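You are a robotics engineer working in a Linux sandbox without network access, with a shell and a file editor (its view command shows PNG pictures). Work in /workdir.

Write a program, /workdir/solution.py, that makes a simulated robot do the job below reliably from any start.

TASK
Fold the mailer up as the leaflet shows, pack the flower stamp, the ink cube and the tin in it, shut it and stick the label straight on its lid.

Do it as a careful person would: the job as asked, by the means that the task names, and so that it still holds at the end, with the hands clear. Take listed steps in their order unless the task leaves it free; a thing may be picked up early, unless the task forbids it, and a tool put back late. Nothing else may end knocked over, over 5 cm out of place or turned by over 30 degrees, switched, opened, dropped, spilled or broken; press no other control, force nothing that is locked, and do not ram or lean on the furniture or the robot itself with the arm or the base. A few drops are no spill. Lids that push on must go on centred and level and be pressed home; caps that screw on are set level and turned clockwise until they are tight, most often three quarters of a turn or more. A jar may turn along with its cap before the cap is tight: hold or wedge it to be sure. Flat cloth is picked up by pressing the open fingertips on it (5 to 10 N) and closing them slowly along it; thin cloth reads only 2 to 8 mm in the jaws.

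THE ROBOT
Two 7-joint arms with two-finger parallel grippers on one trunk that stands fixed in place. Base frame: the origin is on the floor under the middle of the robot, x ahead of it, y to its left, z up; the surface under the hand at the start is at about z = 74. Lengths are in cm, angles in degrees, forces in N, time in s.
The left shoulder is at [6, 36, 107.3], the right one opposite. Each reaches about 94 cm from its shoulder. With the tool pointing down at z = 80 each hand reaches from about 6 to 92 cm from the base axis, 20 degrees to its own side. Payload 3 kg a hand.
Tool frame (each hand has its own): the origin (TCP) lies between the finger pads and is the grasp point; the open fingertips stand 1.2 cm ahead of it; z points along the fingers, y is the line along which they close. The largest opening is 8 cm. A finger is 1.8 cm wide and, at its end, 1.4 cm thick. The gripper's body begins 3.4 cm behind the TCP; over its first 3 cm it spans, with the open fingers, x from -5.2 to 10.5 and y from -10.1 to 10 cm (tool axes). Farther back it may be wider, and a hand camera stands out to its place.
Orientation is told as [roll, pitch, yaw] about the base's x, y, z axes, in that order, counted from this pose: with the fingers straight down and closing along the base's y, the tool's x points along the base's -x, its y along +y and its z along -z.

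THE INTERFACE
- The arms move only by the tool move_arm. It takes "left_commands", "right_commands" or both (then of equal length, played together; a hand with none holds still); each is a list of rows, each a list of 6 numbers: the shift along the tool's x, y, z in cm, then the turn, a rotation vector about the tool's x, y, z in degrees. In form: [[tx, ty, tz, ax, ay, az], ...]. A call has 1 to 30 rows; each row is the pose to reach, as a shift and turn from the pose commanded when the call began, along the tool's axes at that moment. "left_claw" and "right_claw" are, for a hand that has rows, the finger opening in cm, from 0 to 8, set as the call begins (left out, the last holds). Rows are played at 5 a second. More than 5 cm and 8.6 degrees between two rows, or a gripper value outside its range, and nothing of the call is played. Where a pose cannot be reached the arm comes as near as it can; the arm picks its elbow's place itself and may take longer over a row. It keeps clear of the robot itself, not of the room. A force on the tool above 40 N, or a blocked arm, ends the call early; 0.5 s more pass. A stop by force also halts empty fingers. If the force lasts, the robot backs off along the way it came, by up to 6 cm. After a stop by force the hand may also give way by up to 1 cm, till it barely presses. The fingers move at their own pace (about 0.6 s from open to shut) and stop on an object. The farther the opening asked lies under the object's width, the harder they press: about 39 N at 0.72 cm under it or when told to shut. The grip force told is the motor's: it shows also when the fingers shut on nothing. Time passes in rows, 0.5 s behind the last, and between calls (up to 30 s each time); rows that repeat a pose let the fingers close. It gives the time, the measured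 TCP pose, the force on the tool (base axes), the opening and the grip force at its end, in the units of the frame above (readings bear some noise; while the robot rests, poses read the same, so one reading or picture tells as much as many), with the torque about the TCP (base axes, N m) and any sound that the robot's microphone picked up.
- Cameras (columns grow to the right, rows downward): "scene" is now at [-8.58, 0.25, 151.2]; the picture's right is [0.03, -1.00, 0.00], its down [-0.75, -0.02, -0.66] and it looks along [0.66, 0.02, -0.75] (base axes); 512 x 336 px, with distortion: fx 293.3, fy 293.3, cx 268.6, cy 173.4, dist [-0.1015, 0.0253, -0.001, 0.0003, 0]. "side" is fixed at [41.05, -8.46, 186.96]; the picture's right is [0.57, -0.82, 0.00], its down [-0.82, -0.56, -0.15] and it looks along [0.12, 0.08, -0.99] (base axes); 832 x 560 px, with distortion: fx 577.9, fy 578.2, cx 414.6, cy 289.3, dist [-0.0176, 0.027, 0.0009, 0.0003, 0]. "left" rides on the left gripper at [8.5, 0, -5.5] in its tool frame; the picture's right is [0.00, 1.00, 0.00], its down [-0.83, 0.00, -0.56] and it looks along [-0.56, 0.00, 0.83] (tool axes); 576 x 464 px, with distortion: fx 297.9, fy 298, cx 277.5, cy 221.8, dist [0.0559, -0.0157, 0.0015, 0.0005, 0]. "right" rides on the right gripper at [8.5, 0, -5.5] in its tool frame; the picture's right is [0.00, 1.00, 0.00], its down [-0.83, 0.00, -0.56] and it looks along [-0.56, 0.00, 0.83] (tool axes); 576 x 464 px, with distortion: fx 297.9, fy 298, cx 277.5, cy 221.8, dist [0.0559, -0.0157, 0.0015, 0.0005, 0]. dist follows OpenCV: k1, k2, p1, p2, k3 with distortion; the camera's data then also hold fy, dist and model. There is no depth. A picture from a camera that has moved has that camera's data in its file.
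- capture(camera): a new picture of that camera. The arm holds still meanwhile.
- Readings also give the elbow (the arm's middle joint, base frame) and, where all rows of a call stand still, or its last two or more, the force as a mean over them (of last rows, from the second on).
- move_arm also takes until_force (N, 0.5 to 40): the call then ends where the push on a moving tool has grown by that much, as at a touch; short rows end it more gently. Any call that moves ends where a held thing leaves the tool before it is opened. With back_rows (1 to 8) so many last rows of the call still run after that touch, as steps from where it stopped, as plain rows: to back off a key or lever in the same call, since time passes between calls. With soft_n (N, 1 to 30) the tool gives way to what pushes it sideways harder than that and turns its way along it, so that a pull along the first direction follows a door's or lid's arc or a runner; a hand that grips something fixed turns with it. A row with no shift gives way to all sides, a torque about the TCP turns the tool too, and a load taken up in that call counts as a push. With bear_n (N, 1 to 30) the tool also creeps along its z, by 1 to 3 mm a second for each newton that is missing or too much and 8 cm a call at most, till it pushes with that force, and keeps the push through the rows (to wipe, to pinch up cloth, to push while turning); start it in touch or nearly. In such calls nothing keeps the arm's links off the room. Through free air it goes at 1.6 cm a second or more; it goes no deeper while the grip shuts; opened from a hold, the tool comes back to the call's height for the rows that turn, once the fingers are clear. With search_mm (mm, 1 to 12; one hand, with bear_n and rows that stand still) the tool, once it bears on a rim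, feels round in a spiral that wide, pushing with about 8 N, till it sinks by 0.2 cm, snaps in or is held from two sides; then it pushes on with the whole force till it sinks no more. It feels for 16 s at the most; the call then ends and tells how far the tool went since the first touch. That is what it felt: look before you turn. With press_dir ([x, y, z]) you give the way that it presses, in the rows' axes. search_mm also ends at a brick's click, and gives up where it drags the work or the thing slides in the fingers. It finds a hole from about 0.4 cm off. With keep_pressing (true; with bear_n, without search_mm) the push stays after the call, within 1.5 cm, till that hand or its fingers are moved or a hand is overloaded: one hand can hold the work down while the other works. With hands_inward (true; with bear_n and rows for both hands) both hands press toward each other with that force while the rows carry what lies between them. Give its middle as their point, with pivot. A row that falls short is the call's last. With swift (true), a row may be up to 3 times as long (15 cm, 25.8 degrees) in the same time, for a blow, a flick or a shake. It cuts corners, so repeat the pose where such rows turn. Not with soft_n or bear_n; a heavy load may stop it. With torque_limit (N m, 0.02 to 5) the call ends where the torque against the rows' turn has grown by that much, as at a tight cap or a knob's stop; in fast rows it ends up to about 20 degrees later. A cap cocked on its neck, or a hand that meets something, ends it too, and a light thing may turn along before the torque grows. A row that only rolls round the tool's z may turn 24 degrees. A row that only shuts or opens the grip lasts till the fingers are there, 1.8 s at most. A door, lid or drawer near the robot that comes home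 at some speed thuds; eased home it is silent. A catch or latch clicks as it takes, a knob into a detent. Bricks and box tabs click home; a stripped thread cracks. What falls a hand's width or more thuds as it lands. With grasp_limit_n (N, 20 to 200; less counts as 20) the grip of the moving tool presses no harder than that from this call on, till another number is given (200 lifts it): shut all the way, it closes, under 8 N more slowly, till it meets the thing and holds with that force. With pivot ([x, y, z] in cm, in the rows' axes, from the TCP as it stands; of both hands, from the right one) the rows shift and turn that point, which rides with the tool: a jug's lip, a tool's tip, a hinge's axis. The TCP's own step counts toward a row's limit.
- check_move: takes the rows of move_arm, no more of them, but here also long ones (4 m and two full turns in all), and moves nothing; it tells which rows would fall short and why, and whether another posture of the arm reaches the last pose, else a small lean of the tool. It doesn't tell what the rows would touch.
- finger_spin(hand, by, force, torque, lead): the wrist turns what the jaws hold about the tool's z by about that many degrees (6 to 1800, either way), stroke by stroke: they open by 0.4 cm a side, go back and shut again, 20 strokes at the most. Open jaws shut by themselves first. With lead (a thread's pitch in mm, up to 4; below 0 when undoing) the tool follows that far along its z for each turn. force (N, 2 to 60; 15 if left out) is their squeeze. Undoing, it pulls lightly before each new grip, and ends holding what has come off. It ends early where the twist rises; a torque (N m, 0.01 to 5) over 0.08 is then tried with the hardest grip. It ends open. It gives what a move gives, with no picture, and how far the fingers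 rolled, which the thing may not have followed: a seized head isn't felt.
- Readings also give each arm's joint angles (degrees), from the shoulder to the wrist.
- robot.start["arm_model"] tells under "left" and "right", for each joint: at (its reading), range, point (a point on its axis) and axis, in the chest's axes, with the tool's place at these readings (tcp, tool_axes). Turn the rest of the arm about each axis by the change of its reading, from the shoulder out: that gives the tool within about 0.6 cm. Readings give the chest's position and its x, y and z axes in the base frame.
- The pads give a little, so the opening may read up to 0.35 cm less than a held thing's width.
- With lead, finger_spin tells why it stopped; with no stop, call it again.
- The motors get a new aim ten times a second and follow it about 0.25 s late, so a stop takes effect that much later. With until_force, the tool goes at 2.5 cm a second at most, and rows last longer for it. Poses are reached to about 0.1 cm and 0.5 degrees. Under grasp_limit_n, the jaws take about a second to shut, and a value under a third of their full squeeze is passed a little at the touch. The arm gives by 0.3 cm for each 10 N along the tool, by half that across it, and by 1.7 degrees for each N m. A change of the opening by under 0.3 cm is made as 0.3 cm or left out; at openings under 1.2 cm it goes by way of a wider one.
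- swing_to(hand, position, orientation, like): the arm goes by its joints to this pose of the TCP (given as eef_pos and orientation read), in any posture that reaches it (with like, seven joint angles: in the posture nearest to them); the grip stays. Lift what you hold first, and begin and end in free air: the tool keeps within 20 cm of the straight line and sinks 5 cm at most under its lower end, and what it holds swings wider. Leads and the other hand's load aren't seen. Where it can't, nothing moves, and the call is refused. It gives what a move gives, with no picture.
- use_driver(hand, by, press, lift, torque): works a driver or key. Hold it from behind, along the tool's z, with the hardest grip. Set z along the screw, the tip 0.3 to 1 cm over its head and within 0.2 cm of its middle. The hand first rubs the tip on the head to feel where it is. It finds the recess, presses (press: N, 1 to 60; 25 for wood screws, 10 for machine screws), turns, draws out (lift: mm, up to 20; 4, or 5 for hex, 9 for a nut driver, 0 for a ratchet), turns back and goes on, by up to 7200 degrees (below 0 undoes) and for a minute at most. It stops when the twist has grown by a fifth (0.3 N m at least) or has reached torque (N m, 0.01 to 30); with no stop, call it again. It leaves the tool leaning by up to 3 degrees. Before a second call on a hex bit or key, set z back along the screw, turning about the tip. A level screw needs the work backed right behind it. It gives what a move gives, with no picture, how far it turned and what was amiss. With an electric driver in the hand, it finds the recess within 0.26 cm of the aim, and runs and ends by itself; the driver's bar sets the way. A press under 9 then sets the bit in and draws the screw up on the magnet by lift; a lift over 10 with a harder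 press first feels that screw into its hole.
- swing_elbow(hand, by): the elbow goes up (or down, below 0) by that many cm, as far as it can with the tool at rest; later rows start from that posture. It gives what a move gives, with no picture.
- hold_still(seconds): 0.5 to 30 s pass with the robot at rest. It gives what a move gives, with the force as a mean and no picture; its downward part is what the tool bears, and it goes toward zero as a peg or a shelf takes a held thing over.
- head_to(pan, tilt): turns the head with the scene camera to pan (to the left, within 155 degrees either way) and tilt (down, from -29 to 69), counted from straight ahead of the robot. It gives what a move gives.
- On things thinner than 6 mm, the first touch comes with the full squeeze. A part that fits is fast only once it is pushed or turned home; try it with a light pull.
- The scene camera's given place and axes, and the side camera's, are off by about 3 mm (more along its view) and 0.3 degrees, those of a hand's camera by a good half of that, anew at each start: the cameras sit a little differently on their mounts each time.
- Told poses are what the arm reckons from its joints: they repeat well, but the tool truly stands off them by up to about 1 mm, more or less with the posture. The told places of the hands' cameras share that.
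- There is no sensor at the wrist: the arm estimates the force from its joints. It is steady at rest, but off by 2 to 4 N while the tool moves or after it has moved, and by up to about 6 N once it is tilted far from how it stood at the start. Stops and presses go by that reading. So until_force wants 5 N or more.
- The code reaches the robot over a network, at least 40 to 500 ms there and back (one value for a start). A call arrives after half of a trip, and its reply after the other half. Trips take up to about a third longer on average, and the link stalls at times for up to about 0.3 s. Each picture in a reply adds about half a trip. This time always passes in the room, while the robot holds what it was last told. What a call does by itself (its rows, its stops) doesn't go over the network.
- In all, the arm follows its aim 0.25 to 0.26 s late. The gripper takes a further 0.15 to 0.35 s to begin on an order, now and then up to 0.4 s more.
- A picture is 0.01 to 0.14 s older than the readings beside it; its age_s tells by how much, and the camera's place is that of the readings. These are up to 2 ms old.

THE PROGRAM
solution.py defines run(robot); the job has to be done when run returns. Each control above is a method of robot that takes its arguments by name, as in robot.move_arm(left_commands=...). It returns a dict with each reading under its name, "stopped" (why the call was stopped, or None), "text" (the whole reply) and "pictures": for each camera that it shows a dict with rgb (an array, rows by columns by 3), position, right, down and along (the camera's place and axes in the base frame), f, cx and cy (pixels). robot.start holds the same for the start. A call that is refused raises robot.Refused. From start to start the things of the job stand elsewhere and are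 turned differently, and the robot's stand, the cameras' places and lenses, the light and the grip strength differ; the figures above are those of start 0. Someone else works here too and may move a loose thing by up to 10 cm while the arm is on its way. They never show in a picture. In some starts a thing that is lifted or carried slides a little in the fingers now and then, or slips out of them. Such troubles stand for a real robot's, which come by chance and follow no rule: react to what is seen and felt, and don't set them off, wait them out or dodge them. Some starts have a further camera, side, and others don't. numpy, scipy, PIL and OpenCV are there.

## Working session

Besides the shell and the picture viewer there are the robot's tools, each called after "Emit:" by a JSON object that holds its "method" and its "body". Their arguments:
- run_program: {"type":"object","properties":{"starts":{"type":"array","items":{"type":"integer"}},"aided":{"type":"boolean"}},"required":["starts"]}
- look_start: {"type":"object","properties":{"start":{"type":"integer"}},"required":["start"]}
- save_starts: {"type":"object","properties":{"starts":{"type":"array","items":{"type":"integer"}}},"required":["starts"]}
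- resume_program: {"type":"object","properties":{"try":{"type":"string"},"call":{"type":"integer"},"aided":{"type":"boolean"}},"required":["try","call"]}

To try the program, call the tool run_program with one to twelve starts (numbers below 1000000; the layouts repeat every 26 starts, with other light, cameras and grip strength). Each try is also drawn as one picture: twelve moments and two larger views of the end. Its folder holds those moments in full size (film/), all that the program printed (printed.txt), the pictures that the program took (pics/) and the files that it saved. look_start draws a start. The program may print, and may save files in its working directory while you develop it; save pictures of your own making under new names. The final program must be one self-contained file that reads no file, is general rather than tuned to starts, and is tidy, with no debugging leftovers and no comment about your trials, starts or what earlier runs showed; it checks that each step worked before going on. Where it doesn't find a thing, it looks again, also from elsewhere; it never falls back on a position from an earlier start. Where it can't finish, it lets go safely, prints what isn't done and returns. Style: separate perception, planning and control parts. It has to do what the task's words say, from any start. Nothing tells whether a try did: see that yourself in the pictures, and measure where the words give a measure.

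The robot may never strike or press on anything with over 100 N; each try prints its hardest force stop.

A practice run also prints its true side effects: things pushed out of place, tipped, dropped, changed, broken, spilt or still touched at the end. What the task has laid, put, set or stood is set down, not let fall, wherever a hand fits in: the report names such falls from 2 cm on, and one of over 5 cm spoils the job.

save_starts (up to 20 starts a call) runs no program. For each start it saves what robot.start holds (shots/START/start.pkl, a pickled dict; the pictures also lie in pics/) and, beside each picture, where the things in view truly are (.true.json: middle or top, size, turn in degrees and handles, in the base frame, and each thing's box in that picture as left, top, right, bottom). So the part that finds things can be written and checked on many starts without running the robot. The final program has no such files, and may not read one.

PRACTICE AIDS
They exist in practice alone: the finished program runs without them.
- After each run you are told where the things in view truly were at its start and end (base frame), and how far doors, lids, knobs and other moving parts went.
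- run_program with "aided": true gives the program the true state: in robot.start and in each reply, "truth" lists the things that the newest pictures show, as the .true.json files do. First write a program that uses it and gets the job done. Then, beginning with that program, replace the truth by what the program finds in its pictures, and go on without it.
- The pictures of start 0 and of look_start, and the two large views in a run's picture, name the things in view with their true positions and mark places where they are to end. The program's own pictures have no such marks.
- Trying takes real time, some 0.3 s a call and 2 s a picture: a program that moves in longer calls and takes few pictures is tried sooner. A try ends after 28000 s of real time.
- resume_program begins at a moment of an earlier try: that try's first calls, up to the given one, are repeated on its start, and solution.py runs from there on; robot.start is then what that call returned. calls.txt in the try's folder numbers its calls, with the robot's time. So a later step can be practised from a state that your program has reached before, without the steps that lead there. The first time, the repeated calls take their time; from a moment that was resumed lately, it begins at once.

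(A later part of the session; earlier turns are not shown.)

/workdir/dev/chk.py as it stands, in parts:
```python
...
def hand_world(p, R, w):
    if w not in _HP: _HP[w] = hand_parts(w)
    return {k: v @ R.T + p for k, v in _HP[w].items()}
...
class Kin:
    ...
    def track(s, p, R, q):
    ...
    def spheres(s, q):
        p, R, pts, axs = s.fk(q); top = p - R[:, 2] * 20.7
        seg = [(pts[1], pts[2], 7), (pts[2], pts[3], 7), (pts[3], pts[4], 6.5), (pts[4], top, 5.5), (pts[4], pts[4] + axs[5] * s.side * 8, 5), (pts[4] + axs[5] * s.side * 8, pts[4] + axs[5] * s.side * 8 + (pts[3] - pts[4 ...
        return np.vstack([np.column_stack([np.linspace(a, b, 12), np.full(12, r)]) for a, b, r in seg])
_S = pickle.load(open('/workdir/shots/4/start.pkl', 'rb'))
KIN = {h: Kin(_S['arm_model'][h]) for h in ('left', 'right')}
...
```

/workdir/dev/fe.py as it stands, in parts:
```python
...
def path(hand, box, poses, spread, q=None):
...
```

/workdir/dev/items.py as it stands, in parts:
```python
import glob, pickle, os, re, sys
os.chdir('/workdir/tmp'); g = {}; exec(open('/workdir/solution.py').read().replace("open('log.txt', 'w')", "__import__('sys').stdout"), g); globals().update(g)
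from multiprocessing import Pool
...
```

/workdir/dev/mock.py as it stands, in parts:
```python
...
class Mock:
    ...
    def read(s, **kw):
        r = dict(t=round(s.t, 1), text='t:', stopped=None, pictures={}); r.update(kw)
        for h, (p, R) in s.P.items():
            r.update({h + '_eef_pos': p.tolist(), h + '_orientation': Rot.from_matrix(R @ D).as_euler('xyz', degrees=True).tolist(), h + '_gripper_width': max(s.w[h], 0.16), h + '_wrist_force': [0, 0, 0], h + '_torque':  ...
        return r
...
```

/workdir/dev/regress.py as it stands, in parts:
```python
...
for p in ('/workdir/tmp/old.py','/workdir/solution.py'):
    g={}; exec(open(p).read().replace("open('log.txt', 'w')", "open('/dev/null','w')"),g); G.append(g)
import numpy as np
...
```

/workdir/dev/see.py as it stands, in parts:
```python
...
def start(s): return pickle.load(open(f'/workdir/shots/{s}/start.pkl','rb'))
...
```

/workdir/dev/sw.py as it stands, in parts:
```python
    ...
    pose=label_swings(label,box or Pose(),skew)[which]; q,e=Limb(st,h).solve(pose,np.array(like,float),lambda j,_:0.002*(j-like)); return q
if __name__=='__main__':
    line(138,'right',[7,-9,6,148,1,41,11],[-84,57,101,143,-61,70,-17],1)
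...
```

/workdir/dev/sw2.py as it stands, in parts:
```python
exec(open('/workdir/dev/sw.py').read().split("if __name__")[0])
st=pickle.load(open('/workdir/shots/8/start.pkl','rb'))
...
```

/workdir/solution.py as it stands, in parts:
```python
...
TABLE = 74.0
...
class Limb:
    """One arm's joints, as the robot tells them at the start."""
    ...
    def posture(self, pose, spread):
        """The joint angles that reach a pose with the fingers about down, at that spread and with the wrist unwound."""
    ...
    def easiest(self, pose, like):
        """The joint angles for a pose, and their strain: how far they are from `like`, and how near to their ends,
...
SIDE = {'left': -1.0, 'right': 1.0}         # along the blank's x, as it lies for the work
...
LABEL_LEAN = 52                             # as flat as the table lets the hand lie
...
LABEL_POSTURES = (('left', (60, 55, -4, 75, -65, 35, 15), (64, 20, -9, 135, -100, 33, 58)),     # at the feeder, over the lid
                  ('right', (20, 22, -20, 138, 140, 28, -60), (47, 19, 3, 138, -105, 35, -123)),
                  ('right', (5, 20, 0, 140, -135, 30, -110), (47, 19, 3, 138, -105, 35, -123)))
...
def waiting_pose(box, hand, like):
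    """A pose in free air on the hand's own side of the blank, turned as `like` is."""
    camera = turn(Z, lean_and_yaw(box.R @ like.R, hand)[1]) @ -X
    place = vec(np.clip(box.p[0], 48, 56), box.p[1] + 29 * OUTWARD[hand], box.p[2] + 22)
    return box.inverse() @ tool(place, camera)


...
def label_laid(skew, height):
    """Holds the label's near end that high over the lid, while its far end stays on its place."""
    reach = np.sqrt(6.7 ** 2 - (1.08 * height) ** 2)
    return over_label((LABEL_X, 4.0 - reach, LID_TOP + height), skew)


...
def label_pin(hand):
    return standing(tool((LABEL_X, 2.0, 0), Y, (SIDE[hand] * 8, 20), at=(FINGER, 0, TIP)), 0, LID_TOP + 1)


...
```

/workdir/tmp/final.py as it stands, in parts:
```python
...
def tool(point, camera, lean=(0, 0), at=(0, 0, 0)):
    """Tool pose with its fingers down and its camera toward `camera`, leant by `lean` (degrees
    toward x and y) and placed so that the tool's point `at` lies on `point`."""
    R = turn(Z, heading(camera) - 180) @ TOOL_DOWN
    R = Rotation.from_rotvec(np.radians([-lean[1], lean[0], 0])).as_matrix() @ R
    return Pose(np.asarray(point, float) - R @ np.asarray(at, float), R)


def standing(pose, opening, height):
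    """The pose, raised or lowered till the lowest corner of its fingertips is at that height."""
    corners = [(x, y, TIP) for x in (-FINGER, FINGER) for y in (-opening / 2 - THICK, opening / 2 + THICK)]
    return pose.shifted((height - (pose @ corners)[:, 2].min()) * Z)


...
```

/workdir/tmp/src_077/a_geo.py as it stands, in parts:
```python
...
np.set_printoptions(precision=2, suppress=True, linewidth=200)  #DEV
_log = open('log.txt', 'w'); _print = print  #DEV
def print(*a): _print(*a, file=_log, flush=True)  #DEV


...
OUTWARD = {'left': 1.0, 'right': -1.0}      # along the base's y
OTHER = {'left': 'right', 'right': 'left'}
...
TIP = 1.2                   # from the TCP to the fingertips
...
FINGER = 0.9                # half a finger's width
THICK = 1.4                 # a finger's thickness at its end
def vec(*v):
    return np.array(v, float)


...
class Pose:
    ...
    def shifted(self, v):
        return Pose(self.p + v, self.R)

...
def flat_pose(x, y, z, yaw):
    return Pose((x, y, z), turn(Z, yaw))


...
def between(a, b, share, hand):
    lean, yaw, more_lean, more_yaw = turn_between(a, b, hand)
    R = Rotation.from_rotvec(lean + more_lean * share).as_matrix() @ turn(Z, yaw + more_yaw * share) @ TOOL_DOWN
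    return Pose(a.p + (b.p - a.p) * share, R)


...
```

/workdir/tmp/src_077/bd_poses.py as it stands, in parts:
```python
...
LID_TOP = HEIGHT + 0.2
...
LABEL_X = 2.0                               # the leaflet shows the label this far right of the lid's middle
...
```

```bash
cd /workdir; grep -n "def tool" -A16 src/a_geo.py; grep -n "def standing" -A10 src/*.py; cat > dev/pin.py <<'E'
import sys, os, pickle; sys.path.insert(0,'/workdir/dev'); os.chdir('/workdir/tmp')
import numpy as np
from chk import *
g={}; exec(open('/workdir/solution.py').read().replace("open('log.txt', 'w')", "open('/dev/null','w')"), g); globals().update({k:v for k,v in g.items() if k not in ('KIN',)})
S=pickle.load(open('/workdir/shots/4/start.pkl','rb')); L={h:Limb(S,h) for h in OUTWARD}
def clear(box, hand, skew, pin, spread=60):
    other=OTHER[hand]; low = THICK * np.sin(np.radians(LABEL_LEAN)) + 0.25 + 0.01 * abs(skew)
    P=box@label_laid(skew,low); like=[p[2] for p in LABEL_POSTURES if p[0]==hand][0]
    q=L[hand].easiest(box@label_laid(skew,6).shifted(8*Z),like)[0]; q,_=KIN[hand].track(P.p,P.R,q); q,_=KIN[hand].track(P.p,P.R,q)
    out=[]
    s=SIDE[other]
    a=box@waiting_pose(box,other,pin); q2=L[other].posture(a,spread)
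    way=[a, box@pin.shifted(vec(s*12,3,6)), box@pin, box@pin.shifted(-Z)]
    HA=hand_world(P.p,P.R,0); A=np.vstack(list(HA.values())); SA=KIN[hand].spheres(q); TA=cKDTree(A)
    best=[9e9]*4
    for u,v in zip(way,way[1:]):
        for t in np.linspace(0,1,6)[1:]:
            W=between(u,v,t,other); q2,e=KIN[other].track(W.p,W.R,q2); q2,e=KIN[other].track(W.p,W.R,q2)
            HB=hand_world(W.p,W.R,0); B=np.vstack([x for k,x in HB.items() if k!='finger']); SB=KIN[other].spheres(q2); TB=cKDTree(B)
            d=[TA.query(B)[0].min(), (TB.query(SA[:,:3])[0]-SA[:,3]).min(), (TA.query(SB[:,:3])[0]-SB[:,3]).min(), (np.linalg.norm(SA[:,None,:3]-SB[None,:,:3],axis=2)-SA[:,None,3]-SB[None,:,3]).min()]
            best=np.minimum(best,d)
    who=min(((TA.query(x)[0].min(),k) for k,x in HB.items() if k!='finger')); who2=min(((cKDTree(x).query(B)[0].min(),k) for k,x in HA.items()))
    return best.round(1), who[1], who2[1], np.int32(q), np.int32(q2), round(e,1)
if __name__=='__main__':
  for xy in ((46.5,0.8),(47,11.5)):
    box=flat_pose(*xy,TABLE,-90)
    for hand in OUTWARD:
        for skew in (-14,0,14): print(xy,hand,skew,*clear(box,hand,skew,label_pin(OTHER[hand])))
E
python3 dev/pin.py
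```

```text
94:def tool(point, camera, lean=(0, 0), at=(0, 0, 0)):
95-    """Tool pose with its fingers down and its camera toward `camera`, leant by `lean` (degrees
96-    toward x and y) and placed so that the tool's point `at` lies on `point`."""
97-    R = turn(Z, heading(camera) - 180) @ TOOL_DOWN
98-    R = Rotation.from_rotvec(np.radians([-lean[1], lean[0], 0])).as_matrix() @ R
99-    return Pose(np.asarray(point, float) - R @ np.asarray(at, float), R)
100-
101-
102-def standing(pose, opening, height):
103-    """The pose, raised or lowered till the lowest corner of its fingertips is at that height."""
104-    corners = [(x, y, TIP) for x in (-FINGER, FINGER) for y in (-opening / 2 - THICK, opening / 2 + THICK)]
105-    return pose.shifted((height - (pose @ corners)[:, 2].min()) * Z)
106-
107-
108-def lean_of(R):
109-    """The rotation vector by which a tool leans from pointing down."""
110-    axis = np.cross(-Z, R[:, 2])
src/a_geo.py:102:def standing(pose, opening, height):
src/a_geo.py-103-    """The pose, raised or lowered till the lowest corner of its fingertips is at that height."""
src/a_geo.py-104-    corners = [(x, y, TIP) for x in (-FINGER, FINGER) for y in (-opening / 2 - THICK, opening / 2 + THICK)]
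src/a_geo.py-105-    return pose.shifted((height - (pose @ corners)[:, 2].min()) * Z)
src/a_geo.py-106-
src/a_geo.py-107-
src/a_geo.py-108-def lean_of(R):
src/a_geo.py-109-    """The rotation vector by which a tool leans from pointing down."""
src/a_geo.py-110-    axis = np.cross(-Z, R[:, 2])
src/a_geo.py-111-    size = np.linalg.norm(axis)
src/a_geo.py-112-    return axis / max(size, 1e-9) * np.arctan2(size, -R[2, 2])
```

```bash
cd /workdir; sed -i "s/if k not in ('KIN',)/if k not in ('KIN','__name__')/; s/^if __name__=='__main__':/if len(sys.argv)<2:/" dev/pin.py; python3 dev/pin.py; grep -h -E "laid|pinned" runs/07[67]_start*/log.txt | sed -E 's/.*\| //' | cut -c1-150
```

```text
r p=[ 2.05 -3.49  8.5 ] F=[ 1.2  3.7 -0.4] w=0.03 q=[  47   22    4  134 -111   41 -118]
l p=[1.86 1.54 7.83] F=[-1.   0.   7.8] w=0.0 q=[ -34   76   75  114  -60   68 -108]
r p=[ 1.92 -3.48  8.55] F=[ 2.6 -0.1  0.3] w=0.03 q=[  45   19    3  139 -113   41 -115]
l p=[1.71 1.58 7.84] F=[-1.9 -0.1  7.6] w=0.0 q=[ -27   77   74  108  -59   69 -110]
r p=[ 1.99 -3.5   8.51] F=[-0.   1.8  1.6] w=0.04 q=[  52   29    5  122  -97   44 -126]
l p=[1.82 1.51 7.81] F=[-0.3 -5.   7.9] w=0.0 q=[ -42   66   71  121  -53   64 -120]
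l p=[ 1.64 -3.45  8.63] F=[ 0.9 -3.6  1.4] w=0.04 q=[  55   20   -9  137 -141   32   86]
r p=[2.17 1.68 7.87] F=[ 1.1 -1.4  8. ] w=0.0 q=[ -28   68   69  112  -52   62 -112]
r p=[ 2.03 -3.56  8.56] F=[-0.   0.6  2.5] w=0.02 q=[  53   25    5  128  -97   45 -123]
l p=[1.76 1.42 7.85] F=[-1.5 -4.2  7.3] w=0.0 q=[ -40   66   71  123  -54   63 -117]
l p=[ 2.02 -3.47  8.48] F=[-0.3 -1.5  0.6] w=0.03 q=[  47   14  -14  148 -135   35   77]
r p=[2.1  1.62 7.78] F=[ 0.5 -3.4  8.6] w=0.0 q=[  -1   77   68   80  -50   71 -114]
l p=[ 1.99 -3.44  8.57] F=[ 2.8  1.5 -1. ] w=0.03 q=[  38   10   -1  154 -134   40   76]
r p=[2.16 1.57 7.85] F=[ 2.4 -2.8  8.2] w=0.0 q=[  -5   76   69   91  -52   66 -107]
l p=[ 2.09 -3.43  8.45] F=[0.4 3.4 0.2] w=0.03 q=[  58   16  -14  145 -121   36   72]
r p=[2.18 1.55 7.87] F=[ 5.  -1.9  7.8] w=0.0 q=[ -15   72   69   99  -52   66 -111]
l p=[ 2.07 -3.54  8.44] F=[ 0.  -1.3  3.2] w=0.03 q=[  58   17  -13  144 -121   36   72]
r p=[2.1  1.69 7.83] F=[-1.  -3.2  7.4] w=0.0 q=[ -18   71   69  103  -52   64 -110]
l p=[ 2.02 -3.47  8.47] F=[-1.2 -0.  -0.8] w=0.04 q=[  39    9    0  155 -132   41   76]
r p=[2.21 1.5  7.83] F=[ 0.5 -1.4  7.7] w=0.0 q=[  -6   74   69   94  -52   65 -107]
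l p=[ 1.97 -3.41  8.44] F=[-1.6 -3.2 -2.4] w=0.05 q=[  60   22   -8  134 -108   38   63]
r p=[2.12 1.6  7.86] F=[ 0.9 -1.4  9.5] w=0.0 q=[ -31   66   69  115  -51   61 -114]
l p=[ 2.03 -3.51  8.47] F=[ 3.1  0.7 -0.1] w=0.03 q=[  54   16  -12  144 -120   37   71]
r p=[2.12 1.52 7.66] F=[-0.2 -3.3  7.8] w=0.0 q=[ -13   73   69   96  -51   67 -114]
r p=[ 1.96 -3.49  8.5 ] F=[ 1.   0.1 -2.2] w=0.03 q=[  48   23    3  133 -112   40 -118]
l p=[1.89 1.49 7.85] F=[-2.1 -1.4  9.2] w=0.0 q=[ -35   75   74  115  -59   66 -108]
r p=[ 2.01 -3.5   8.46] F=[ 0.1 -1.1  1.2] w=0.03 q=[  45   17    3  142 -116   41 -113]
l p=[1.89 1.55 7.87] F=[-1.4 -1.8  8.5] w=0.0 q=[ -25   77   74  109  -60   68 -106]
r p=[ 1.74 -3.33  8.6 ] F=[-0.5 -0.3  0.9] w=0.03 q=[  49   22    5  134  -91   50 -129]
l p=[1.75 1.67 8.22] F=[-0.2  0.4  1.8] w=0.0 q=[ -29   75   74  111  -59   68 -108]
l p=[ 2.03 -3.47  8.5 ] F=[-3.4  0.8 -1. ] w=0.03 q=[  53   14  -10  147 -125   38   73]
r p=[2.13 1.55 7.87] F=[-1.  -2.   9.3] w=0.0 q=[ -13   73   69   98  -52   65 -110]
l p=[ 1.98 -3.48  8.44] F=[ 1.1 -0.6  1.2] w=0.04 q=[  53   13   -8  149 -121   39   73]
r p=[2.13 1.62 7.84] F=[ 0.6 -1.7  8.5] w=0.0 q=[ -14   72   69  101  -52   64 -109]
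l p=[ 1.94 -3.53  8.47] F=[ 1.9 -2.1  3. ] w=0.04 q=[  60   23   -8  132 -103   38   60]
r p=[2.3  1.52 7.83] F=[ 0.1 -0.   7.5] w=0.0 q=[ -29   67   69  111  -51   64 -118]
r p=[ 2.04 -3.52  8.51] F=[ 1.3 -1.6 -0.8] w=0.03 q=[  45   20    3  137 -115   40 -116]
l p=[1.77 1.51 7.81] F=[-3.8 -1.8  7.9] w=0.0 q=[ -29   77   74  109  -59   68 -108]
l p=[ 2.08 -3.52  8.49] F=[2.6 0.7 1.2] w=0.04 q=[  59   20   -8  137 -105   39   63]
r p=[2.12 1.36 7.77] F=[-1.1 -0.4  6.9] w=0.0 q=[ -25   68   69  110  -51   64 -116]
r p=[ 2.03 -3.52  8.44] F=[ 0.5  0.7 -1.2] w=0.04 q=[  46   19    4  138 -111   42 -116]
l p=[1.78 1.63 7.83] F=[-2.9 -3.3  8.3] w=0.0 q=[ -30   75   74  112  -59   67 -108]
l p=[ 2.01 -3.47  8.43] F=[-3.5 -0.2  1.5] w=0.05 q=[  60   22   -8  134 -107   38   63]
r p=[2.27 1.5  7.82] F=[ 1.9 -2.   7.2] w=0.0 q=[ -29   67   69  113  -51   63 -115]
l p=[ 1.92 -3.43  8.44] F=[-0.2  1.7  1.4] w=0.04 q=[  53   15  -11  147 -124   38   72]
r p=[2.   1.51 7.85] F=[ 0.5 -2.3  8.1] w=0.0 q=[ -13   73   69   98  -52   65 -110]
```

```bash
cd /workdir; sed -i "s/k not in ('KIN','__name__')/k not in ('KIN','__name__','sys','print')/" dev/pin.py; grep -n "print" src/d_truth.py | head -5; python3 dev/pin.py; echo rc $?
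```

```text
38:        print(f"{r['t']:.0f} {tag}:{guess}", m and f"({m['centre'][0]},{m['centre'][1]},{m['centre'][2] - 74:.1f} {m['yaw']:.0f} {m['tilt']})", ' '.join(f"{short(v)}={T['mailer ' + k]['now']:.0f}" for k, v in NAMES.items() if 'mailer ' + k in T and abs(T['mailer ' + k]['now']) > 1.5),
41:        print('   TROUBLE', [l.strip().split(', in ')[-1] if 'line' in l else l for l in traceback.format_exc().split('\n') if 'line' in l or 'Error' in l or 'Trouble:' in l], [np.int32(self.arms.reading[k + "_joint angles"]).tolist() for k in ("left", "right")])
51:        if 'mailer' not in T: return print('   look', self.shots, self.box.p[:2], f'{self.box.yaw:.1f}', {short(n): round(self.angles[n]) for n in free})
55:        print('   look', self.shots, 'err', e.p[:2], f'{e.yaw:.1f}', ' '.join(f"{short(n)}={self.angles[n]:.0f}/{self.seen.get(n, -99):.0f}" for n in free))
56:        if np.linalg.norm(e.p) > 0.45 or abs(e.yaw) > 2: print('   BAD LOOK')
(46.5, 0.8) left -14 [ 0.  10.5  7.   7.5] block body [  58   20   -9  137 -134   33   84] [ -31   70   71  115  -54   63 -112] 0.0
(46.5, 0.8) left 0 [ 0.  10.7  5.4  6.8] block body [  62   22  -10  135 -107   37   63] [ -31   70   71  115  -54   63 -112] 0.0
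(46.5, 0.8) left 14 [ 0.1 11.5  4.1  5.9] block body [ 64  24  -8 131 -84  47  48] [ -31   70   71  115  -54   63 -112] 0.0
(46.5, 0.8) right -14 [ 0.  11.4  4.1  5.7] block body [  50   22    4  134  -90   51 -129] [ -27   70   70  112  -53   63 -111] 0.0
(46.5, 0.8) right 0 [ 0.  10.7  5.4  6.8] block body [  47   19    2  138 -111   41 -115] [ -27   70   70  112  -53   63 -111] 0.0
(46.5, 0.8) right 14 [ 0.  10.5  6.9  7.8] block body [  43   18    2  140 -138   36  -97] [ -27   70   70  112  -53   63 -111] 0.0
(47, 11.5) left -14 [ 0.  10.4  7.   7.1] block body [  56   14  -16  148 -153   35   95] [ -14   75   71   98  -54   67 -108] 0.0
(47, 11.5) left 0 [ 0.  10.5  5.8  6.1] block body [  56   14  -13  147 -124   37   73] [ -14   75   71   98  -54   67 -108] 0.0
(47, 11.5) left 14 [ 0.1 11.   4.3  5.3] block body [ 59  17 -12 144 -99  44  56] [ -14   75   71   98  -54   67 -108] 0.0
(47, 11.5) right -14 [ 0.  11.7  3.8  5.8] block body [  53   32    8  116  -81   57 -138] [ -43   65   71  122  -53   62 -119] 0.0
(47, 11.5) right 0 [ 0.  11.1  4.8  7. ] block body [  51   29    6  123  -98   44 -126] [ -43   65   71  122  -53   62 -119] 0.0
(47, 11.5) right 14 [ 0.  10.8  6.4  7.8] block body [  48   27    5  126 -123   36 -109] [ -43   65   71  122  -53   62 -119] 0.0
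rc 0
```

```bash
cd /workdir; cat > dev/pin2.py <<'E'
import sys; sys.argv.append('x'); exec(open('/workdir/dev/pin.py').read())
for lean,y in ((26,2.0),(30,2.0),(30,2.3),(34,2.0)):
  print(lean,y)
  for xy in ((46.5,0.8),(48,11.5),(50,-8)):
    box=flat_pose(*xy,TABLE,-90); row=[]
    for hand in OUTWARD:
        for skew in (-14,0,14):
            o=OTHER[hand]; pin=standing(tool((LABEL_X, y, 0), Y, (SIDE[o] * 8, lean), at=(FINGER, 0, TIP)), 0, LID_TOP + 1)
            r=clear(box,hand,skew,pin); row.append(f'{r[0][0]:.1f}/{r[0][1:].min():.1f}/{r[-1]}')
        row.append(str(r[4]))
    print('  ',xy,*row)
E
python3 dev/pin2.py
```

```text
26 2.0
   (46.5, 0.8) 0.4/7.8/0.0 0.4/6.4/0.0 0.1/5.3/0.0 [ -30   71   71  110  -49   68 -116] 0.0/5.3/0.0 0.4/6.5/0.0 0.4/7.8/0.0 [ -26   72   70  108  -48   68 -115]
   (48, 11.5) 0.4/8.0/0.0 0.4/6.7/0.0 0.1/5.4/0.0 [ -12   77   71   92  -49   72 -113] 0.0/5.1/0.0 0.4/5.9/0.0 0.4/7.1/0.0 [ -40   67   70  116  -47   68 -123]
   (50, -8) 0.4/7.0/0.0 0.4/5.8/0.0 0.1/5.1/0.0 [ -40   69   71  112  -48   71 -124] 0.0/5.3/0.0 0.4/6.5/0.0 0.4/7.8/0.0 [ -10   78   71   87  -48   74 -115]
30 2.0
   (46.5, 0.8) 1.0/8.3/0.0 0.9/7.2/0.0 0.6/6.2/0.0 [ -29   73   71  108  -45   71 -118] 0.5/6.2/0.0 0.9/7.3/0.0 1.0/8.3/0.0 [ -25   73   70  105  -44   71 -117]
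   (48, 11.5) 1.0/8.5/0.0 0.9/7.4/0.0 0.6/6.3/0.0 [ -11   79   71   89  -46   75 -115] 0.5/6.1/0.0 0.9/6.8/0.0 1.0/7.7/0.0 [ -39   68   70  113  -44   72 -124]
   (50, -8) 1.0/7.7/0.0 0.9/6.8/0.0 0.6/6.1/0.0 [ -38   70   70  109  -45   75 -125] 0.5/6.2/0.0 0.9/7.3/0.0 1.0/8.3/0.0 [  -9   79   71   83  -45   77 -117]
30 2.3
   (46.5, 0.8) 1.2/8.4/0.0 1.2/7.4/0.0 0.9/6.4/0.0 [ -29   73   71  107  -45   71 -118] 0.8/6.4/0.0 1.2/7.4/0.0 1.2/8.4/0.0 [ -25   73   70  104  -44   71 -117]
   (48, 11.5) 1.2/8.6/0.0 1.2/7.6/0.0 0.9/6.5/0.0 [ -11   79   71   88  -46   75 -115] 0.8/6.3/0.0 1.2/7.0/0.0 1.2/7.8/0.0 [ -39   68   70  112  -44   72 -125]
   (50, -8) 1.2/7.8/0.0 1.2/7.0/0.0 0.9/6.3/0.0 [ -38   70   70  109  -45   75 -126] 0.8/6.4/0.0 1.2/7.4/0.0 1.2/8.4/0.0 [  -8   79   71   82  -45   77 -117]
34 2.0
   (46.5, 0.8) 1.5/8.9/0.0 1.4/8.1/0.0 1.1/7.2/0.0 [ -28   74   71  104  -42   74 -119] 1.0/7.2/0.0 1.4/8.1/0.0 1.5/8.9/0.0 [ -24   74   70  102  -41   74 -119]
   (48, 11.5) 1.5/9.1/0.0 1.4/8.2/0.0 1.1/7.3/0.0 [ -10   80   71   85  -43   78 -117] 1.0/7.2/0.0 1.4/7.8/0.0 1.5/8.4/0.0 [ -38   69   69  110  -41   75 -126]
   (50, -8) 1.5/8.3/0.0 1.4/7.7/0.0 1.1/7.2/0.0 [ -37   71   70  106  -42   78 -127] 1.0/7.2/0.0 1.4/8.1/0.0 1.5/8.9/0.0 [  -7   81   71   79  -42   81 -119]
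```

```bash
cd /workdir; python3 - <<'E'
import sys; sys.path.insert(0,'dev'); from sub import sub
sub('bd_poses','''def label_pin(hand):
    return standing(tool((LABEL_X, 2.0, 0), Y, (SIDE[hand] * 8, 20), at=(FINGER, 0, TIP)), 0, LID_TOP + 1)''',
'''def label_pin(hand):
    """Fingertips over the label's far half, leaning away from the hand that still holds its near end."""
    return standing(tool((LABEL_X, 2.3, 0), Y, (SIDE[hand] * 8, 32), at=(FINGER, 0, TIP)), 0, LID_TOP + 1)''')
E
./final tmp/final.py; sed -n 1,500p tmp/final.py
```

```text
"""Folds a mailer up, packs three things in it, shuts it and sticks a label on its lid.

The parts, in this order: geometry and a model of the blank; perception (finding things in pictures); planning
(where to work, the arms' postures, the hands' poses); control (the arms, and the steps of the job with their checks).
Lengths are in cm, angles in degrees, forces in N.
"""
import re
from collections import namedtuple
from contextlib import suppress

import numpy as np
import cv2
from scipy.optimize import least_squares
from scipy.spatial.transform import Rotation


class Trouble(Exception):
    """A step could not be done."""


# ---------------------------------------------------------------------------
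# Geometry
# ---------------------------------------------------------------------------

X, Y, Z = np.eye(3)
TOOL_DOWN = np.diag([-1.0, 1.0, -1.0])
OUTWARD = {'left': 1.0, 'right': -1.0}      # along the base's y
OTHER = {'left': 'right', 'right': 'left'}
SHOULDER = {'left': np.array([6.0, 36.0]), 'right': np.array([6.0, -36.0])}
TIP = 1.2                   # from the TCP to the fingertips
PALM = 3.4                  # from the TCP back to the gripper's body
FINGER = 0.9                # half a finger's width
THICK = 1.4                 # a finger's thickness at its end


def vec(*v):
    return np.array(v, float)


def unit(v):
    return np.asarray(v, float) / np.linalg.norm(v)


def turn(axis, degrees):
    return Rotation.from_rotvec(unit(axis) * np.radians(degrees)).as_matrix()


def heading(v):
    return np.degrees(np.arctan2(v[1], v[0]))


def wrapped(degrees, middle=0.0, period=360.0):
    return (degrees - middle + period / 2) % period - period / 2 + middle


def steps(a, b, most):
    """Evenly spaced values after a, up to b."""
    return np.linspace(a, b, int(np.ceil(abs(b - a) / most)) + 1)[1:]


class Pose:
    def __init__(self, p=(0, 0, 0), R=None):
        self.p = np.array(p, float)
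        self.R = np.eye(3) if R is None else R

    def __matmul__(self, other):
        if isinstance(other, Pose):
            return Pose(self.p + self.R @ other.p, self.R @ other.R)
        return np.asarray(other, float) @ self.R.T + self.p

    def inverse(self):
        return Pose(-self.R.T @ self.p, self.R.T)

    def shifted(self, v):
        return Pose(self.p + v, self.R)

    def backed(self, distance):
        return self.shifted(-distance * self.R[:, 2])

    def turned(self, point, axis, degrees):
        G = turn(axis, degrees)
        return Pose(point + G @ (self.p - point), G @ self.R)

    def near(self, other, distance, degrees):
        return np.linalg.norm(self.p - other.p) < distance and abs(wrapped(self.yaw - other.yaw)) < degrees

    @property
    def yaw(self):
        return heading(self.R[:, 0])


def flat_pose(x, y, z, yaw):
    return Pose((x, y, z), turn(Z, yaw))


def tool(point, camera, lean=(0, 0), at=(0, 0, 0)):
    """Tool pose with its fingers down and its camera toward `camera`, leant by `lean` (degrees
    toward x and y) and placed so that the tool's point `at` lies on `point`."""
    R = turn(Z, heading(camera) - 180) @ TOOL_DOWN
    R = Rotation.from_rotvec(np.radians([-lean[1], lean[0], 0])).as_matrix() @ R
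    return Pose(np.asarray(point, float) - R @ np.asarray(at, float), R)


def standing(pose, opening, height):
    """The pose, raised or lowered till the lowest corner of its fingertips is at that height."""
    corners = [(x, y, TIP) for x in (-FINGER, FINGER) for y in (-opening / 2 - THICK, opening / 2 + THICK)]
    return pose.shifted((height - (pose @ corners)[:, 2].min()) * Z)


def lean_of(R):
    """The rotation vector by which a tool leans from pointing down."""
    axis = np.cross(-Z, R[:, 2])
    size = np.linalg.norm(axis)
    return axis / max(size, 1e-9) * np.arctan2(size, -R[2, 2])


def lean_and_yaw(R, hand):
    """Splits a tool's turn into a lean and a yaw within that wrist's range."""
    lean = lean_of(R)
    upright = Rotation.from_rotvec(-lean).as_matrix() @ R @ TOOL_DOWN
    return lean, wrapped(heading(upright[:, 0]), -90 * OUTWARD[hand])


def righted(pose, share):
    """The pose with that share of its lean taken out."""
    return Pose(pose.p, Rotation.from_rotvec(-share * lean_of(pose.R)).as_matrix() @ pose.R)


def turn_between(a, b, hand):
    """Lean and yaw at a, and their changes on the way to b."""
    (lean_a, yaw_a), (lean_b, yaw_b) = lean_and_yaw(a.R, hand), lean_and_yaw(b.R, hand)
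    short_way = wrapped(yaw_b - yaw_a)
    return lean_a, yaw_a, lean_b - lean_a, short_way if abs(short_way) < 20 else yaw_b - yaw_a


def between(a, b, share, hand):
    lean, yaw, more_lean, more_yaw = turn_between(a, b, hand)
    R = Rotation.from_rotvec(lean + more_lean * share).as_matrix() @ turn(Z, yaw + more_yaw * share) @ TOOL_DOWN
    return Pose(a.p + (b.p - a.p) * share, R)


def rows_needed(a, b, hand, step, swing):
    _, _, more_lean, more_yaw = turn_between(a, b, hand)
    angle = 1.05 * np.hypot(np.degrees(np.linalg.norm(more_lean)), more_yaw)
    return max(1, int(np.ceil(max(np.linalg.norm(b.p - a.p) / step, angle / swing) - 1e-6)))


# ---------------------------------------------------------------------------
# The blank. Its frame: origin under the middle of the base, x to the right, y toward the lid.
# ---------------------------------------------------------------------------

CARD = 0.15                 # thickness
DEPTH = 5.85                # from the middle to the front and back creases
WIDTH = 8.58                # from the middle to the side creases
HEIGHT = 6.2
SIDE_TOP = 6.37             # the top of a finished side wall
FRONT = 6.12                # the front wall's height
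TUCK = 5.76                 # the tuck flap's length
EAR_X, WING_X = 8.35, 7.74
FLAP_EDGE = 21.35
FRONT_CREASE, BACK_CREASE = vec(0, -DEPTH, CARD / 2), vec(0, DEPTH, CARD / 2)


def make_panels():
    """name -> (parent, point on the crease, axis of folding, outline on the flat blank)"""
    def mirrored(outline):
        return [(-x, y) for x, y in outline[::-1]]

    def whole(half):
        return half + mirrored(half)

    panels = {
        'base': (None, None, None, whole([(WIDTH, -DEPTH), (WIDTH, DEPTH)])),
        'front': ('base', (0, -DEPTH), (-1, 0),
                  whole([(0.5, -11.1), (0.95, -11.55), (1.05, -11.97), (EAR_X, -11.97), (EAR_X, -DEPTH)])),
        'back': ('base', (0, DEPTH), (1, 0), whole([(EAR_X, DEPTH), (EAR_X, 12.05)])),
        'lid': ('back', (0, 12.05), (1, 0), whole([(WING_X, 12.05), (WING_X, 23.51)])),
        'tuck': ('lid', (0, 23.51), (1, 0),
                 whole([(7.38, 23.51), (7.38, 26.9), (7.1, 28.05), (6.3, 28.95), (5.1, 29.27)]))}
    ear = [(EAR_X, 5.97), (13.5, 5.97), (13.8, 6.3), (13.8, 10.2), (11.2, 11.7), (EAR_X, 11.9)]
    side = {
        'outer': ('base', WIDTH, [(WIDTH, -5.9), (14.8, -5.9), (14.8, 5.9), (WIDTH, 5.9)]),
        'top': ('outer', 14.8, [(14.8, -5.62), (15.27, -5.62), (15.27, 5.62), (14.8, 5.62)]),
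        'inner': ('top', 15.27, [(15.27, -5.62), (21.35, -5.28), (21.35, 5.28), (15.27, 5.62)]),
        'front ear': ('front', EAR_X, [(x, -y) for x, y in ear[::-1]]),
        'back ear': ('back', EAR_X, ear),
        'wing': ('lid', WING_X, [(WING_X, 12.2), (9.0, 12.55), (10.5, 13.45), (12.0, 15.0), (13.2, 17.15),
                                 (13.2, 21.1), (WING_X, 23.05)])}
    for hand, sign in (('right', 1), ('left', -1)):
        for name, (parent, x, outline) in side.items():
            panels[f'{hand} {name}'] = (f'{hand} {parent}' if parent in side else parent, (sign * x, 0), (0, -sign),
                                        outline if sign > 0 else mirrored(outline))
    return panels


PANELS = make_panels()


def panel_poses(angles):
    poses = {'base': Pose()}
    for name, (parent, point, axis, _) in PANELS.items():
        if parent:
            poses[name] = poses[parent] @ Pose().turned(vec(*point, CARD / 2), vec(*axis, 0), angles.get(name, 0.0))
    return poses


def panel_outlines(angles):
    return {name: pose @ [(x, y, CARD / 2) for x, y in PANELS[name][3]] for name, pose in panel_poses(angles).items()}


def on_panel(angles, name, x, y, inside=0.0):
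    """Where a point of the flat blank, `inside` over a panel's middle plane, is with these folds."""
    return panel_poses(angles)[name] @ vec(x, y, CARD / 2 + inside)


# ---------------------------------------------------------------------------
# Perception
# ---------------------------------------------------------------------------

TABLE = 74.0
BOARD_TOP = TABLE + 0.9
LABEL_HEIGHT = TABLE + 7.5
BOARD_SIZE, FEEDER_SIZE, LABEL_SIZE, STAMP_SIZE = (10.0, 25.0), (12.0, 11.8), (5.6, 8.0), (5.0, 3.2)
FEEDER_BEHIND = 4.25        # from the label's middle to the feeder's
Item = namedtuple('Item', 'width height period place')      # period: degrees between two grips that are alike
ITEMS = {'flower stamp': Item(5.0, 1.8, 180, (2.2, -3.05)),
         'ink cube': Item(3.4, 1.8, 90, (-3.1, -3.05)),
         'tin': Item(4.4, 1.7, 10, (-0.8, 1.35))}
Fit = namedtuple('Fit', 'box angles mismatch')
GOOD_FIT, POOR_FIT = 0.15, 0.25
PINK, BLUE, GREY = vec(17, 30), vec(-35, 42), vec(-12, 23)      # hues against the table's wood


def ramp(values, low, high):
    return np.clip((values - low) / (high - low), 0, 1)


class View:
    """A picture without lens distortion, in tones that don't depend on the light:
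    redness, blueness and brightness, each in per cent over the table's wood."""

    def __init__(self, picture, correction=Pose()):
        left, _, right = np.linalg.svd(np.column_stack([picture['right'], picture['down'], picture['along']]))
        self.pose = Pose(picture['position'], left @ right) @ correction
        self.lens = np.array([[picture['f'], 0, picture['cx']], [0, picture.get('fy', picture['f']), picture['cy']], [0, 0, 1.0]])
        rgb = cv2.undistort(np.float32(picture['rgb']), self.lens, np.float64(picture.get('dist', np.zeros(5))))
        red, green, blue = np.moveaxis(100 * np.log(cv2.GaussianBlur(rgb, (0, 0), 0.6) + 4), -1, 0)
        self.tones = np.dstack([red - green, blue - green, green])
        table = self.from_above(TABLE, (58, 0), (30, 70), 0.5)[0].reshape(-1, 3)
        wood = table[(table[:, 0] - table[:, 1] > 20) & (table[:, 0] + table[:, 1] < 5) & (table[:, 2] > 400)]
        if len(wood) < 50:
            raise Trouble('the table is not in view')
        self.tones -= np.median(wood, axis=0)

    def pixels(self, points, pose=None):
        local = (pose or self.pose).inverse() @ points
        return (local / np.maximum(local[..., 2:], 0.1) @ self.lens.T)[..., :2]

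    def from_above(self, height, middle, reach, grain):
        """The tones on a level plane, rows along x and columns along y, and the cells' places."""
        xs, ys = (m + np.arange(-r, r, grain) for m, r in zip(middle, np.broadcast_to(reach, 2)))
        places = np.dstack(np.meshgrid(xs, ys, indexing='ij'))
        pixels = np.float32(self.pixels(np.dstack([places, np.full(places.shape[:2], height)])))
        return cv2.remap(self.tones, pixels, None, cv2.INTER_LINEAR, borderValue=(0, 0, -300)), places


def hue_near(tones, hue, tolerance):
    return np.linalg.norm(tones[..., :2] - hue, axis=-1) < tolerance


def card_and_wood(tones):
    """How far each tone is card rather than wood, and whether it is one of the two at all."""
    share = tones[..., :2] @ PINK / (PINK @ PINK)
    astray = tones[..., :2] @ unit((-PINK[1], PINK[0]))
    shade = np.maximum(-tones[..., 2], 0)       # in the shade the card turns redder
    known = (astray < 11) & (astray > -18 - 0.1 * shade) & (shade < 160)
    return np.float32(ramp(share, 0.2, 0.8)), cv2.erode(np.float32(known), np.ones((3, 3)))


def rectangle(size, middle=(0, 0)):
    return lambda x, y: (abs(x - middle[0]) < size[0] / 2) & (abs(y - middle[1]) < size[1] / 2)


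def disc(radius):
    return lambda x, y: np.hypot(x, y) < radius


def best_match(feature, places, inside, around, reach, yaws):
    """Where, and turned how, the feature stands out most within one shape against a larger one.
    Returns the contrast, the place and the yaw."""
    grain = places[1, 0, 0] - places[0, 0, 0]
    ticks = np.arange(-round(reach / grain), round(reach / grain) + 1) * grain
    cells = np.dstack(np.meshgrid(ticks, ticks, indexing='ij'))
    found = []
    for yaw in yaws:
        local = np.moveaxis(cells @ turn(Z, yaw)[:2, :2], -1, 0)
        core, rim = inside(*local), around(*local) & ~inside(*local)
        contrast = cv2.filter2D(np.float32(feature), -1, np.float32(core / core.sum() - rim / rim.sum()),
                                borderType=cv2.BORDER_REPLICATE)
        found.append((contrast.max(), places[np.unravel_index(contrast.argmax(), contrast.shape)], yaw))
    return max(found, key=lambda match: match[0])


def find_table_span(scene):
    """The x of the table's front edge, and that of the leaflet's foot."""
    tones, places = scene.from_above(TABLE, (62, 0), (47, 40), 0.5)
    xs, (card, known) = places[:, 0, 0], card_and_wood(tones)
    top = np.mean((known > 0) & (tones[..., 2] > -30 - 20 * card), axis=1)
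    edge = xs[np.argmax(cv2.blur(top, (1, 9)).ravel() > 0.55)]
    paper = cv2.erode(np.uint8(hue_near(tones, GREY, 10) & (tones[..., 2] > -15)), np.ones((3, 3)))
    wide = (paper.sum(axis=1) > 20) & (xs > edge + 42)
    return edge, xs[np.argmax(wide)] - 1.5 if wide.any() else xs[-1]


def find_board(scene):
    tones, places = scene.from_above(BOARD_TOP, (57, 25), (35, 45), 0.4)
    contrast, place, yaw = best_match(hue_near(tones, BLUE, 14), places, rectangle(BOARD_SIZE),
                                      rectangle(np.add(BOARD_SIZE, 4)), 17, range(0, 180, 4))
    return flat_pose(*place, BOARD_TOP, yaw) if contrast > 0.3 else None


def find_fed_label(scene):
    """The label on its dark feeder, its y pointing away from its free end."""
    tones, places = scene.from_above(LABEL_HEIGHT, (57, -35), 33, 0.3)
    contrast, place, yaw = best_match(np.clip(tones[..., 2], -60, 40), places, rectangle(LABEL_SIZE),
                                      rectangle((10, 10), (0, FEEDER_BEHIND)), 11, range(-150, -29, 4))
    return flat_pose(*place, LABEL_HEIGHT, yaw) if contrast > 50 else None


def find_label(view, near):
    """The label's exact pose, seen from close by."""
    tones, places = view.from_above(near.p[2], near.p[:2], 8, 0.05)
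    paper = cv2.morphologyEx(np.uint8(hue_near(tones, GREY, 13) & (tones[..., 2] > 0)), cv2.MORPH_CLOSE, np.ones((9, 9)))
    contrast, place, yaw = best_match(paper, places, rectangle(LABEL_SIZE), rectangle(np.add(LABEL_SIZE, 1)), 6,
                                      near.yaw + np.arange(-12, 12.1, 0.5))
    return flat_pose(*place, near.p[2], yaw) if contrast > 0.6 else None


def shows_board_under(view, point):
    tones, places = view.from_above(BOARD_TOP, point[:2], 10, 0.2)
    blue = places[cv2.erode(np.uint8(hue_near(tones, BLUE, 14) & (tones[..., 2] > -150)), np.ones((5, 5))) > 0]
    return len(blue) > 50 and cv2.pointPolygonTest(cv2.convexHull(np.float32(blue)), point[:2].tolist(), False) > 0


def find_item(view, name, near, reach):
    """The pose of a thing's top. The thing stands on the board or on the table."""
    item = find_top(view, name, vec(*near[:2], BOARD_TOP + ITEMS[name].height), reach)
    if item is None or shows_board_under(view, item.p):
        return item
    return find_top(view, name, vec(*item.p[:2], TABLE + ITEMS[name].height), 6)


def find_top(view, name, near, reach):
    """The pose of a thing's top, looked for round a point at the height of that top."""
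    tones, places = view.from_above(near[2], near[:2], reach, 0.1)
    red, blue, bright = np.moveaxis(tones, -1, 0)
    if name == 'tin':
        white = hue_near(tones, GREY, 15) & (bright > -45)
        match = best_match(white, places, disc(1.7), disc(2.8), 3, [0])
    elif name == 'ink cube':
        purple = (blue > 54) & (blue > red + 35) & (red > -10) & (bright > -180)
        match = best_match(purple, places, rectangle((3.4, 3.4)), rectangle((4.4, 4.4)), 3.3, range(0, 90, 2))
    else:
        petals = (red > 33) & (blue > 0) & (blue < red + 20) & (bright > -180)
        match = best_match(petals, places, disc(1.1), disc(1.6), 2, [0])
    contrast, place, yaw = match
    if contrast < 0.36:
        return None
    if name == 'flower stamp':
        yaw = max(range(0, 180, 2), key=lambda yaw: edge_strength(view, flat_pose(*place, near[2], yaw), STAMP_SIZE))
    return flat_pose(*place, near[2], yaw)


def edge_strength(view, pose, size):
    """How sharply the tones change across the outline of a level rectangle."""
    ticks, half = np.linspace(-0.8, 0.8, 12), np.divide(size, 2)
    rings = [[(sign * (half[0] + out), t * half[1], 0) for sign in (1, -1) for t in ticks]
             + [(t * half[0], sign * (half[1] + out), 0) for sign in (1, -1) for t in ticks] for out in (-0.2, 0.2)]
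    inner, outer = cv2.remap(view.tones, np.float32(view.pixels(pose @ rings)), None, cv2.INTER_LINEAR)
    return np.sqrt(np.linalg.norm(inner - outer, axis=1)).mean()


def find_flat_blank(scene):
    """The pose of the flat blank."""
    tones, places = scene.from_above(TABLE, (58, 0), (36, 50), 0.5)
    card, known = card_and_wood(tones)
    outlines = [np.float32(outline) for _, _, _, outline in PANELS.values()]

    def blank(x, y):
        sheet = np.zeros((130, 130), np.uint8)
        for outline in outlines:
            cv2.fillPoly(sheet, [np.int32(outline * 2 + 65.5)], 1)
        return cv2.remap(sheet, np.float32(x * 2 + 65), np.float32(y * 2 + 65), cv2.INTER_NEAREST) > 0

    contrast, place, yaw = best_match(card * known, places, blank, rectangle((48, 48), (0, 8.5)), 40, range(-180, 180, 5))
    return fit_mailer([scene], flat_pose(*place, TABLE, yaw), {}).box if contrast > 0.5 else None


class Outline:
    """Compares the card seen in a view with the outline that the mailer would have."""

    def __init__(self, view, box):
        self.view = view
        corners = view.pixels(box @ [(x, y, z) for x in (-26, 26) for y in (-17, 34) for z in (0, 22)])
        size = view.tones.shape[1::-1]
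        self.first, last = (np.clip(bound, 0, size).astype(int) for bound in (corners.min(axis=0), corners.max(axis=0)))
        self.card, self.known = card_and_wood(view.tones[self.first[1]:last[1], self.first[0]:last[0]])
        self.pixel = np.linalg.norm(view.pose.p - box.p) / view.lens[0, 0]

    def drawn(self, outlines, camera=None):
        sheet = np.zeros(np.multiply(self.card.shape, 3), np.uint8)
        for outline in outlines:
            corners = (self.view.pixels(outline, camera) - self.first) * 3 + 1
            cv2.fillPoly(sheet, [np.int32(np.clip(corners, -9000, 9000) * 16)], 255, shift=4)
        return np.float32(cv2.resize(sheet, self.card.shape[::-1], interpolation=cv2.INTER_AREA)) / 255

    def misfit(self, outlines, blur, camera=None):
        """Drawn less seen, smoothed over `blur` cm."""
        misfit = cv2.GaussianBlur((self.drawn(outlines, camera) - self.card) * self.known, (0, 0), max(blur / self.pixel, 0.8))
        return misfit * self.pixel

    def mismatch(self, outlines):
        """The share of the card, drawn or seen close by, that is not both."""
        drawn = self.drawn(outlines)
        near = self.known * (cv2.distanceTransform(np.uint8(drawn < 0.5), cv2.DIST_L2, 3) * self.pixel < 3)
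        return np.sum(abs(drawn - self.card) * near) / max(np.sum(np.maximum(drawn, self.card) * near), 1)


def descend(misfit, nudges, spreads, blurs):
    """Least squares from coarse to fine. `spreads` tell how far each value is likely to be from zero."""
    values = np.zeros(len(nudges))
    for blur in blurs:
        for _ in range(5):
            now = misfit(values, blur)
            slopes = np.array([(misfit(values + nudge, blur) - misfit(values - nudge, blur)) / (2 * nudge.sum())
                               for nudge in np.diag(nudges)])
            weights = np.diag((0.3 / np.asarray(spreads)) ** 2)
            change = -np.linalg.solve(slopes @ slopes.T + weights, slopes @ now + weights @ values)
            values += change
            if np.all(abs(change) < 0.15 * np.asarray(nudges)):
                break
    return values


def mailer_outlines(box, angles):
    return [box @ outline for outline in panel_outlines(angles).values()]


def fit_mailer(views, box, angles, free=(), blurs=(1.5, 0.6, 0.15)):
    """Refines the mailer's pose and the `free` ones of its folds by its outline. Also gives the mismatch that is left."""
    sights = [Outline(view, box) for view in views]

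    def state(values):
        folds = {name: angles.get(name, 0) + value for name, value in zip(free, values[3:])}
        return box @ flat_pose(*values[:2], 0, values[2]), {**angles, **folds}

    def misfit(values, blur):
        outlines = mailer_outlines(*state(values))
        return np.concatenate([sight.misfit(outlines, blur).ravel() for sight in sights])

    box, angles = state(descend(misfit, [0.15, 0.15, 0.5] + [2.0] * len(free), [3, 3, 10] + [25] * len(free), blurs))
    return Fit(box, angles, max(sight.mismatch(mailer_outlines(box, angles)) for sight in sights))


def search_mailer(view, box, angles):
    """The place round `box` at which the mailer's outline fits best, roughly."""
    sight, ticks = Outline(view, box), np.arange(-12, 12.1, 2)
    places = [box @ flat_pose(x, y, 0, yaw) for x in ticks for y in ticks for yaw in (-15, 0, 15)]
    return min(places, key=lambda place: np.sum(sight.misfit(mailer_outlines(place, angles), 0.8) ** 2))


def track_mailer(views, box, angles, free, guesses):
    """The best fit from any of the guesses at the folds, the first being the likeliest.
    It searches round `box` if none is good."""
    fits = [fit_mailer(views, box, {**angles, **guess}, free) for guess in guesses]
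    if min(fit.mismatch for fit in fits) > GOOD_FIT:
        fits += [fit_mailer(views, search_mailer(views[0], box, fit.angles), fit.angles, free) for fit in fits]
    return min(fits, key=lambda fit: fit.mismatch + 0.004 * (fit is not fits[0]))


def likeliest(view, box, angles, guesses):
    """Which of the guesses at the folds a view shows, if the mailer is at `box`."""
    sight = Outline(view, box)
    misfits = [np.sum(sight.misfit(mailer_outlines(box, {**angles, **guess}), 0.5) ** 2) for guess in guesses]
    return guesses[np.argmin(misfits)]


def fit_camera(view, box):
    """The correction of a camera's pose that makes it see the flat blank at `box`."""
    sight, outlines = Outline(view, box), mailer_outlines(box, {})

    def correction(values):
        return Pose(values[:3], Rotation.from_rotvec(values[3:], degrees=True).as_matrix())

    def misfit(values, blur):
        return 3 * sight.misfit(outlines, blur, view.pose @ correction(values)).ravel()

    return correction(descend(misfit, [0.15, 0.15, 0.6, 0.1, 0.1, 0.5], [0.3, 0.3, 0.5, 0.3, 0.3, 0.3], (0.8, 0.15)))
```

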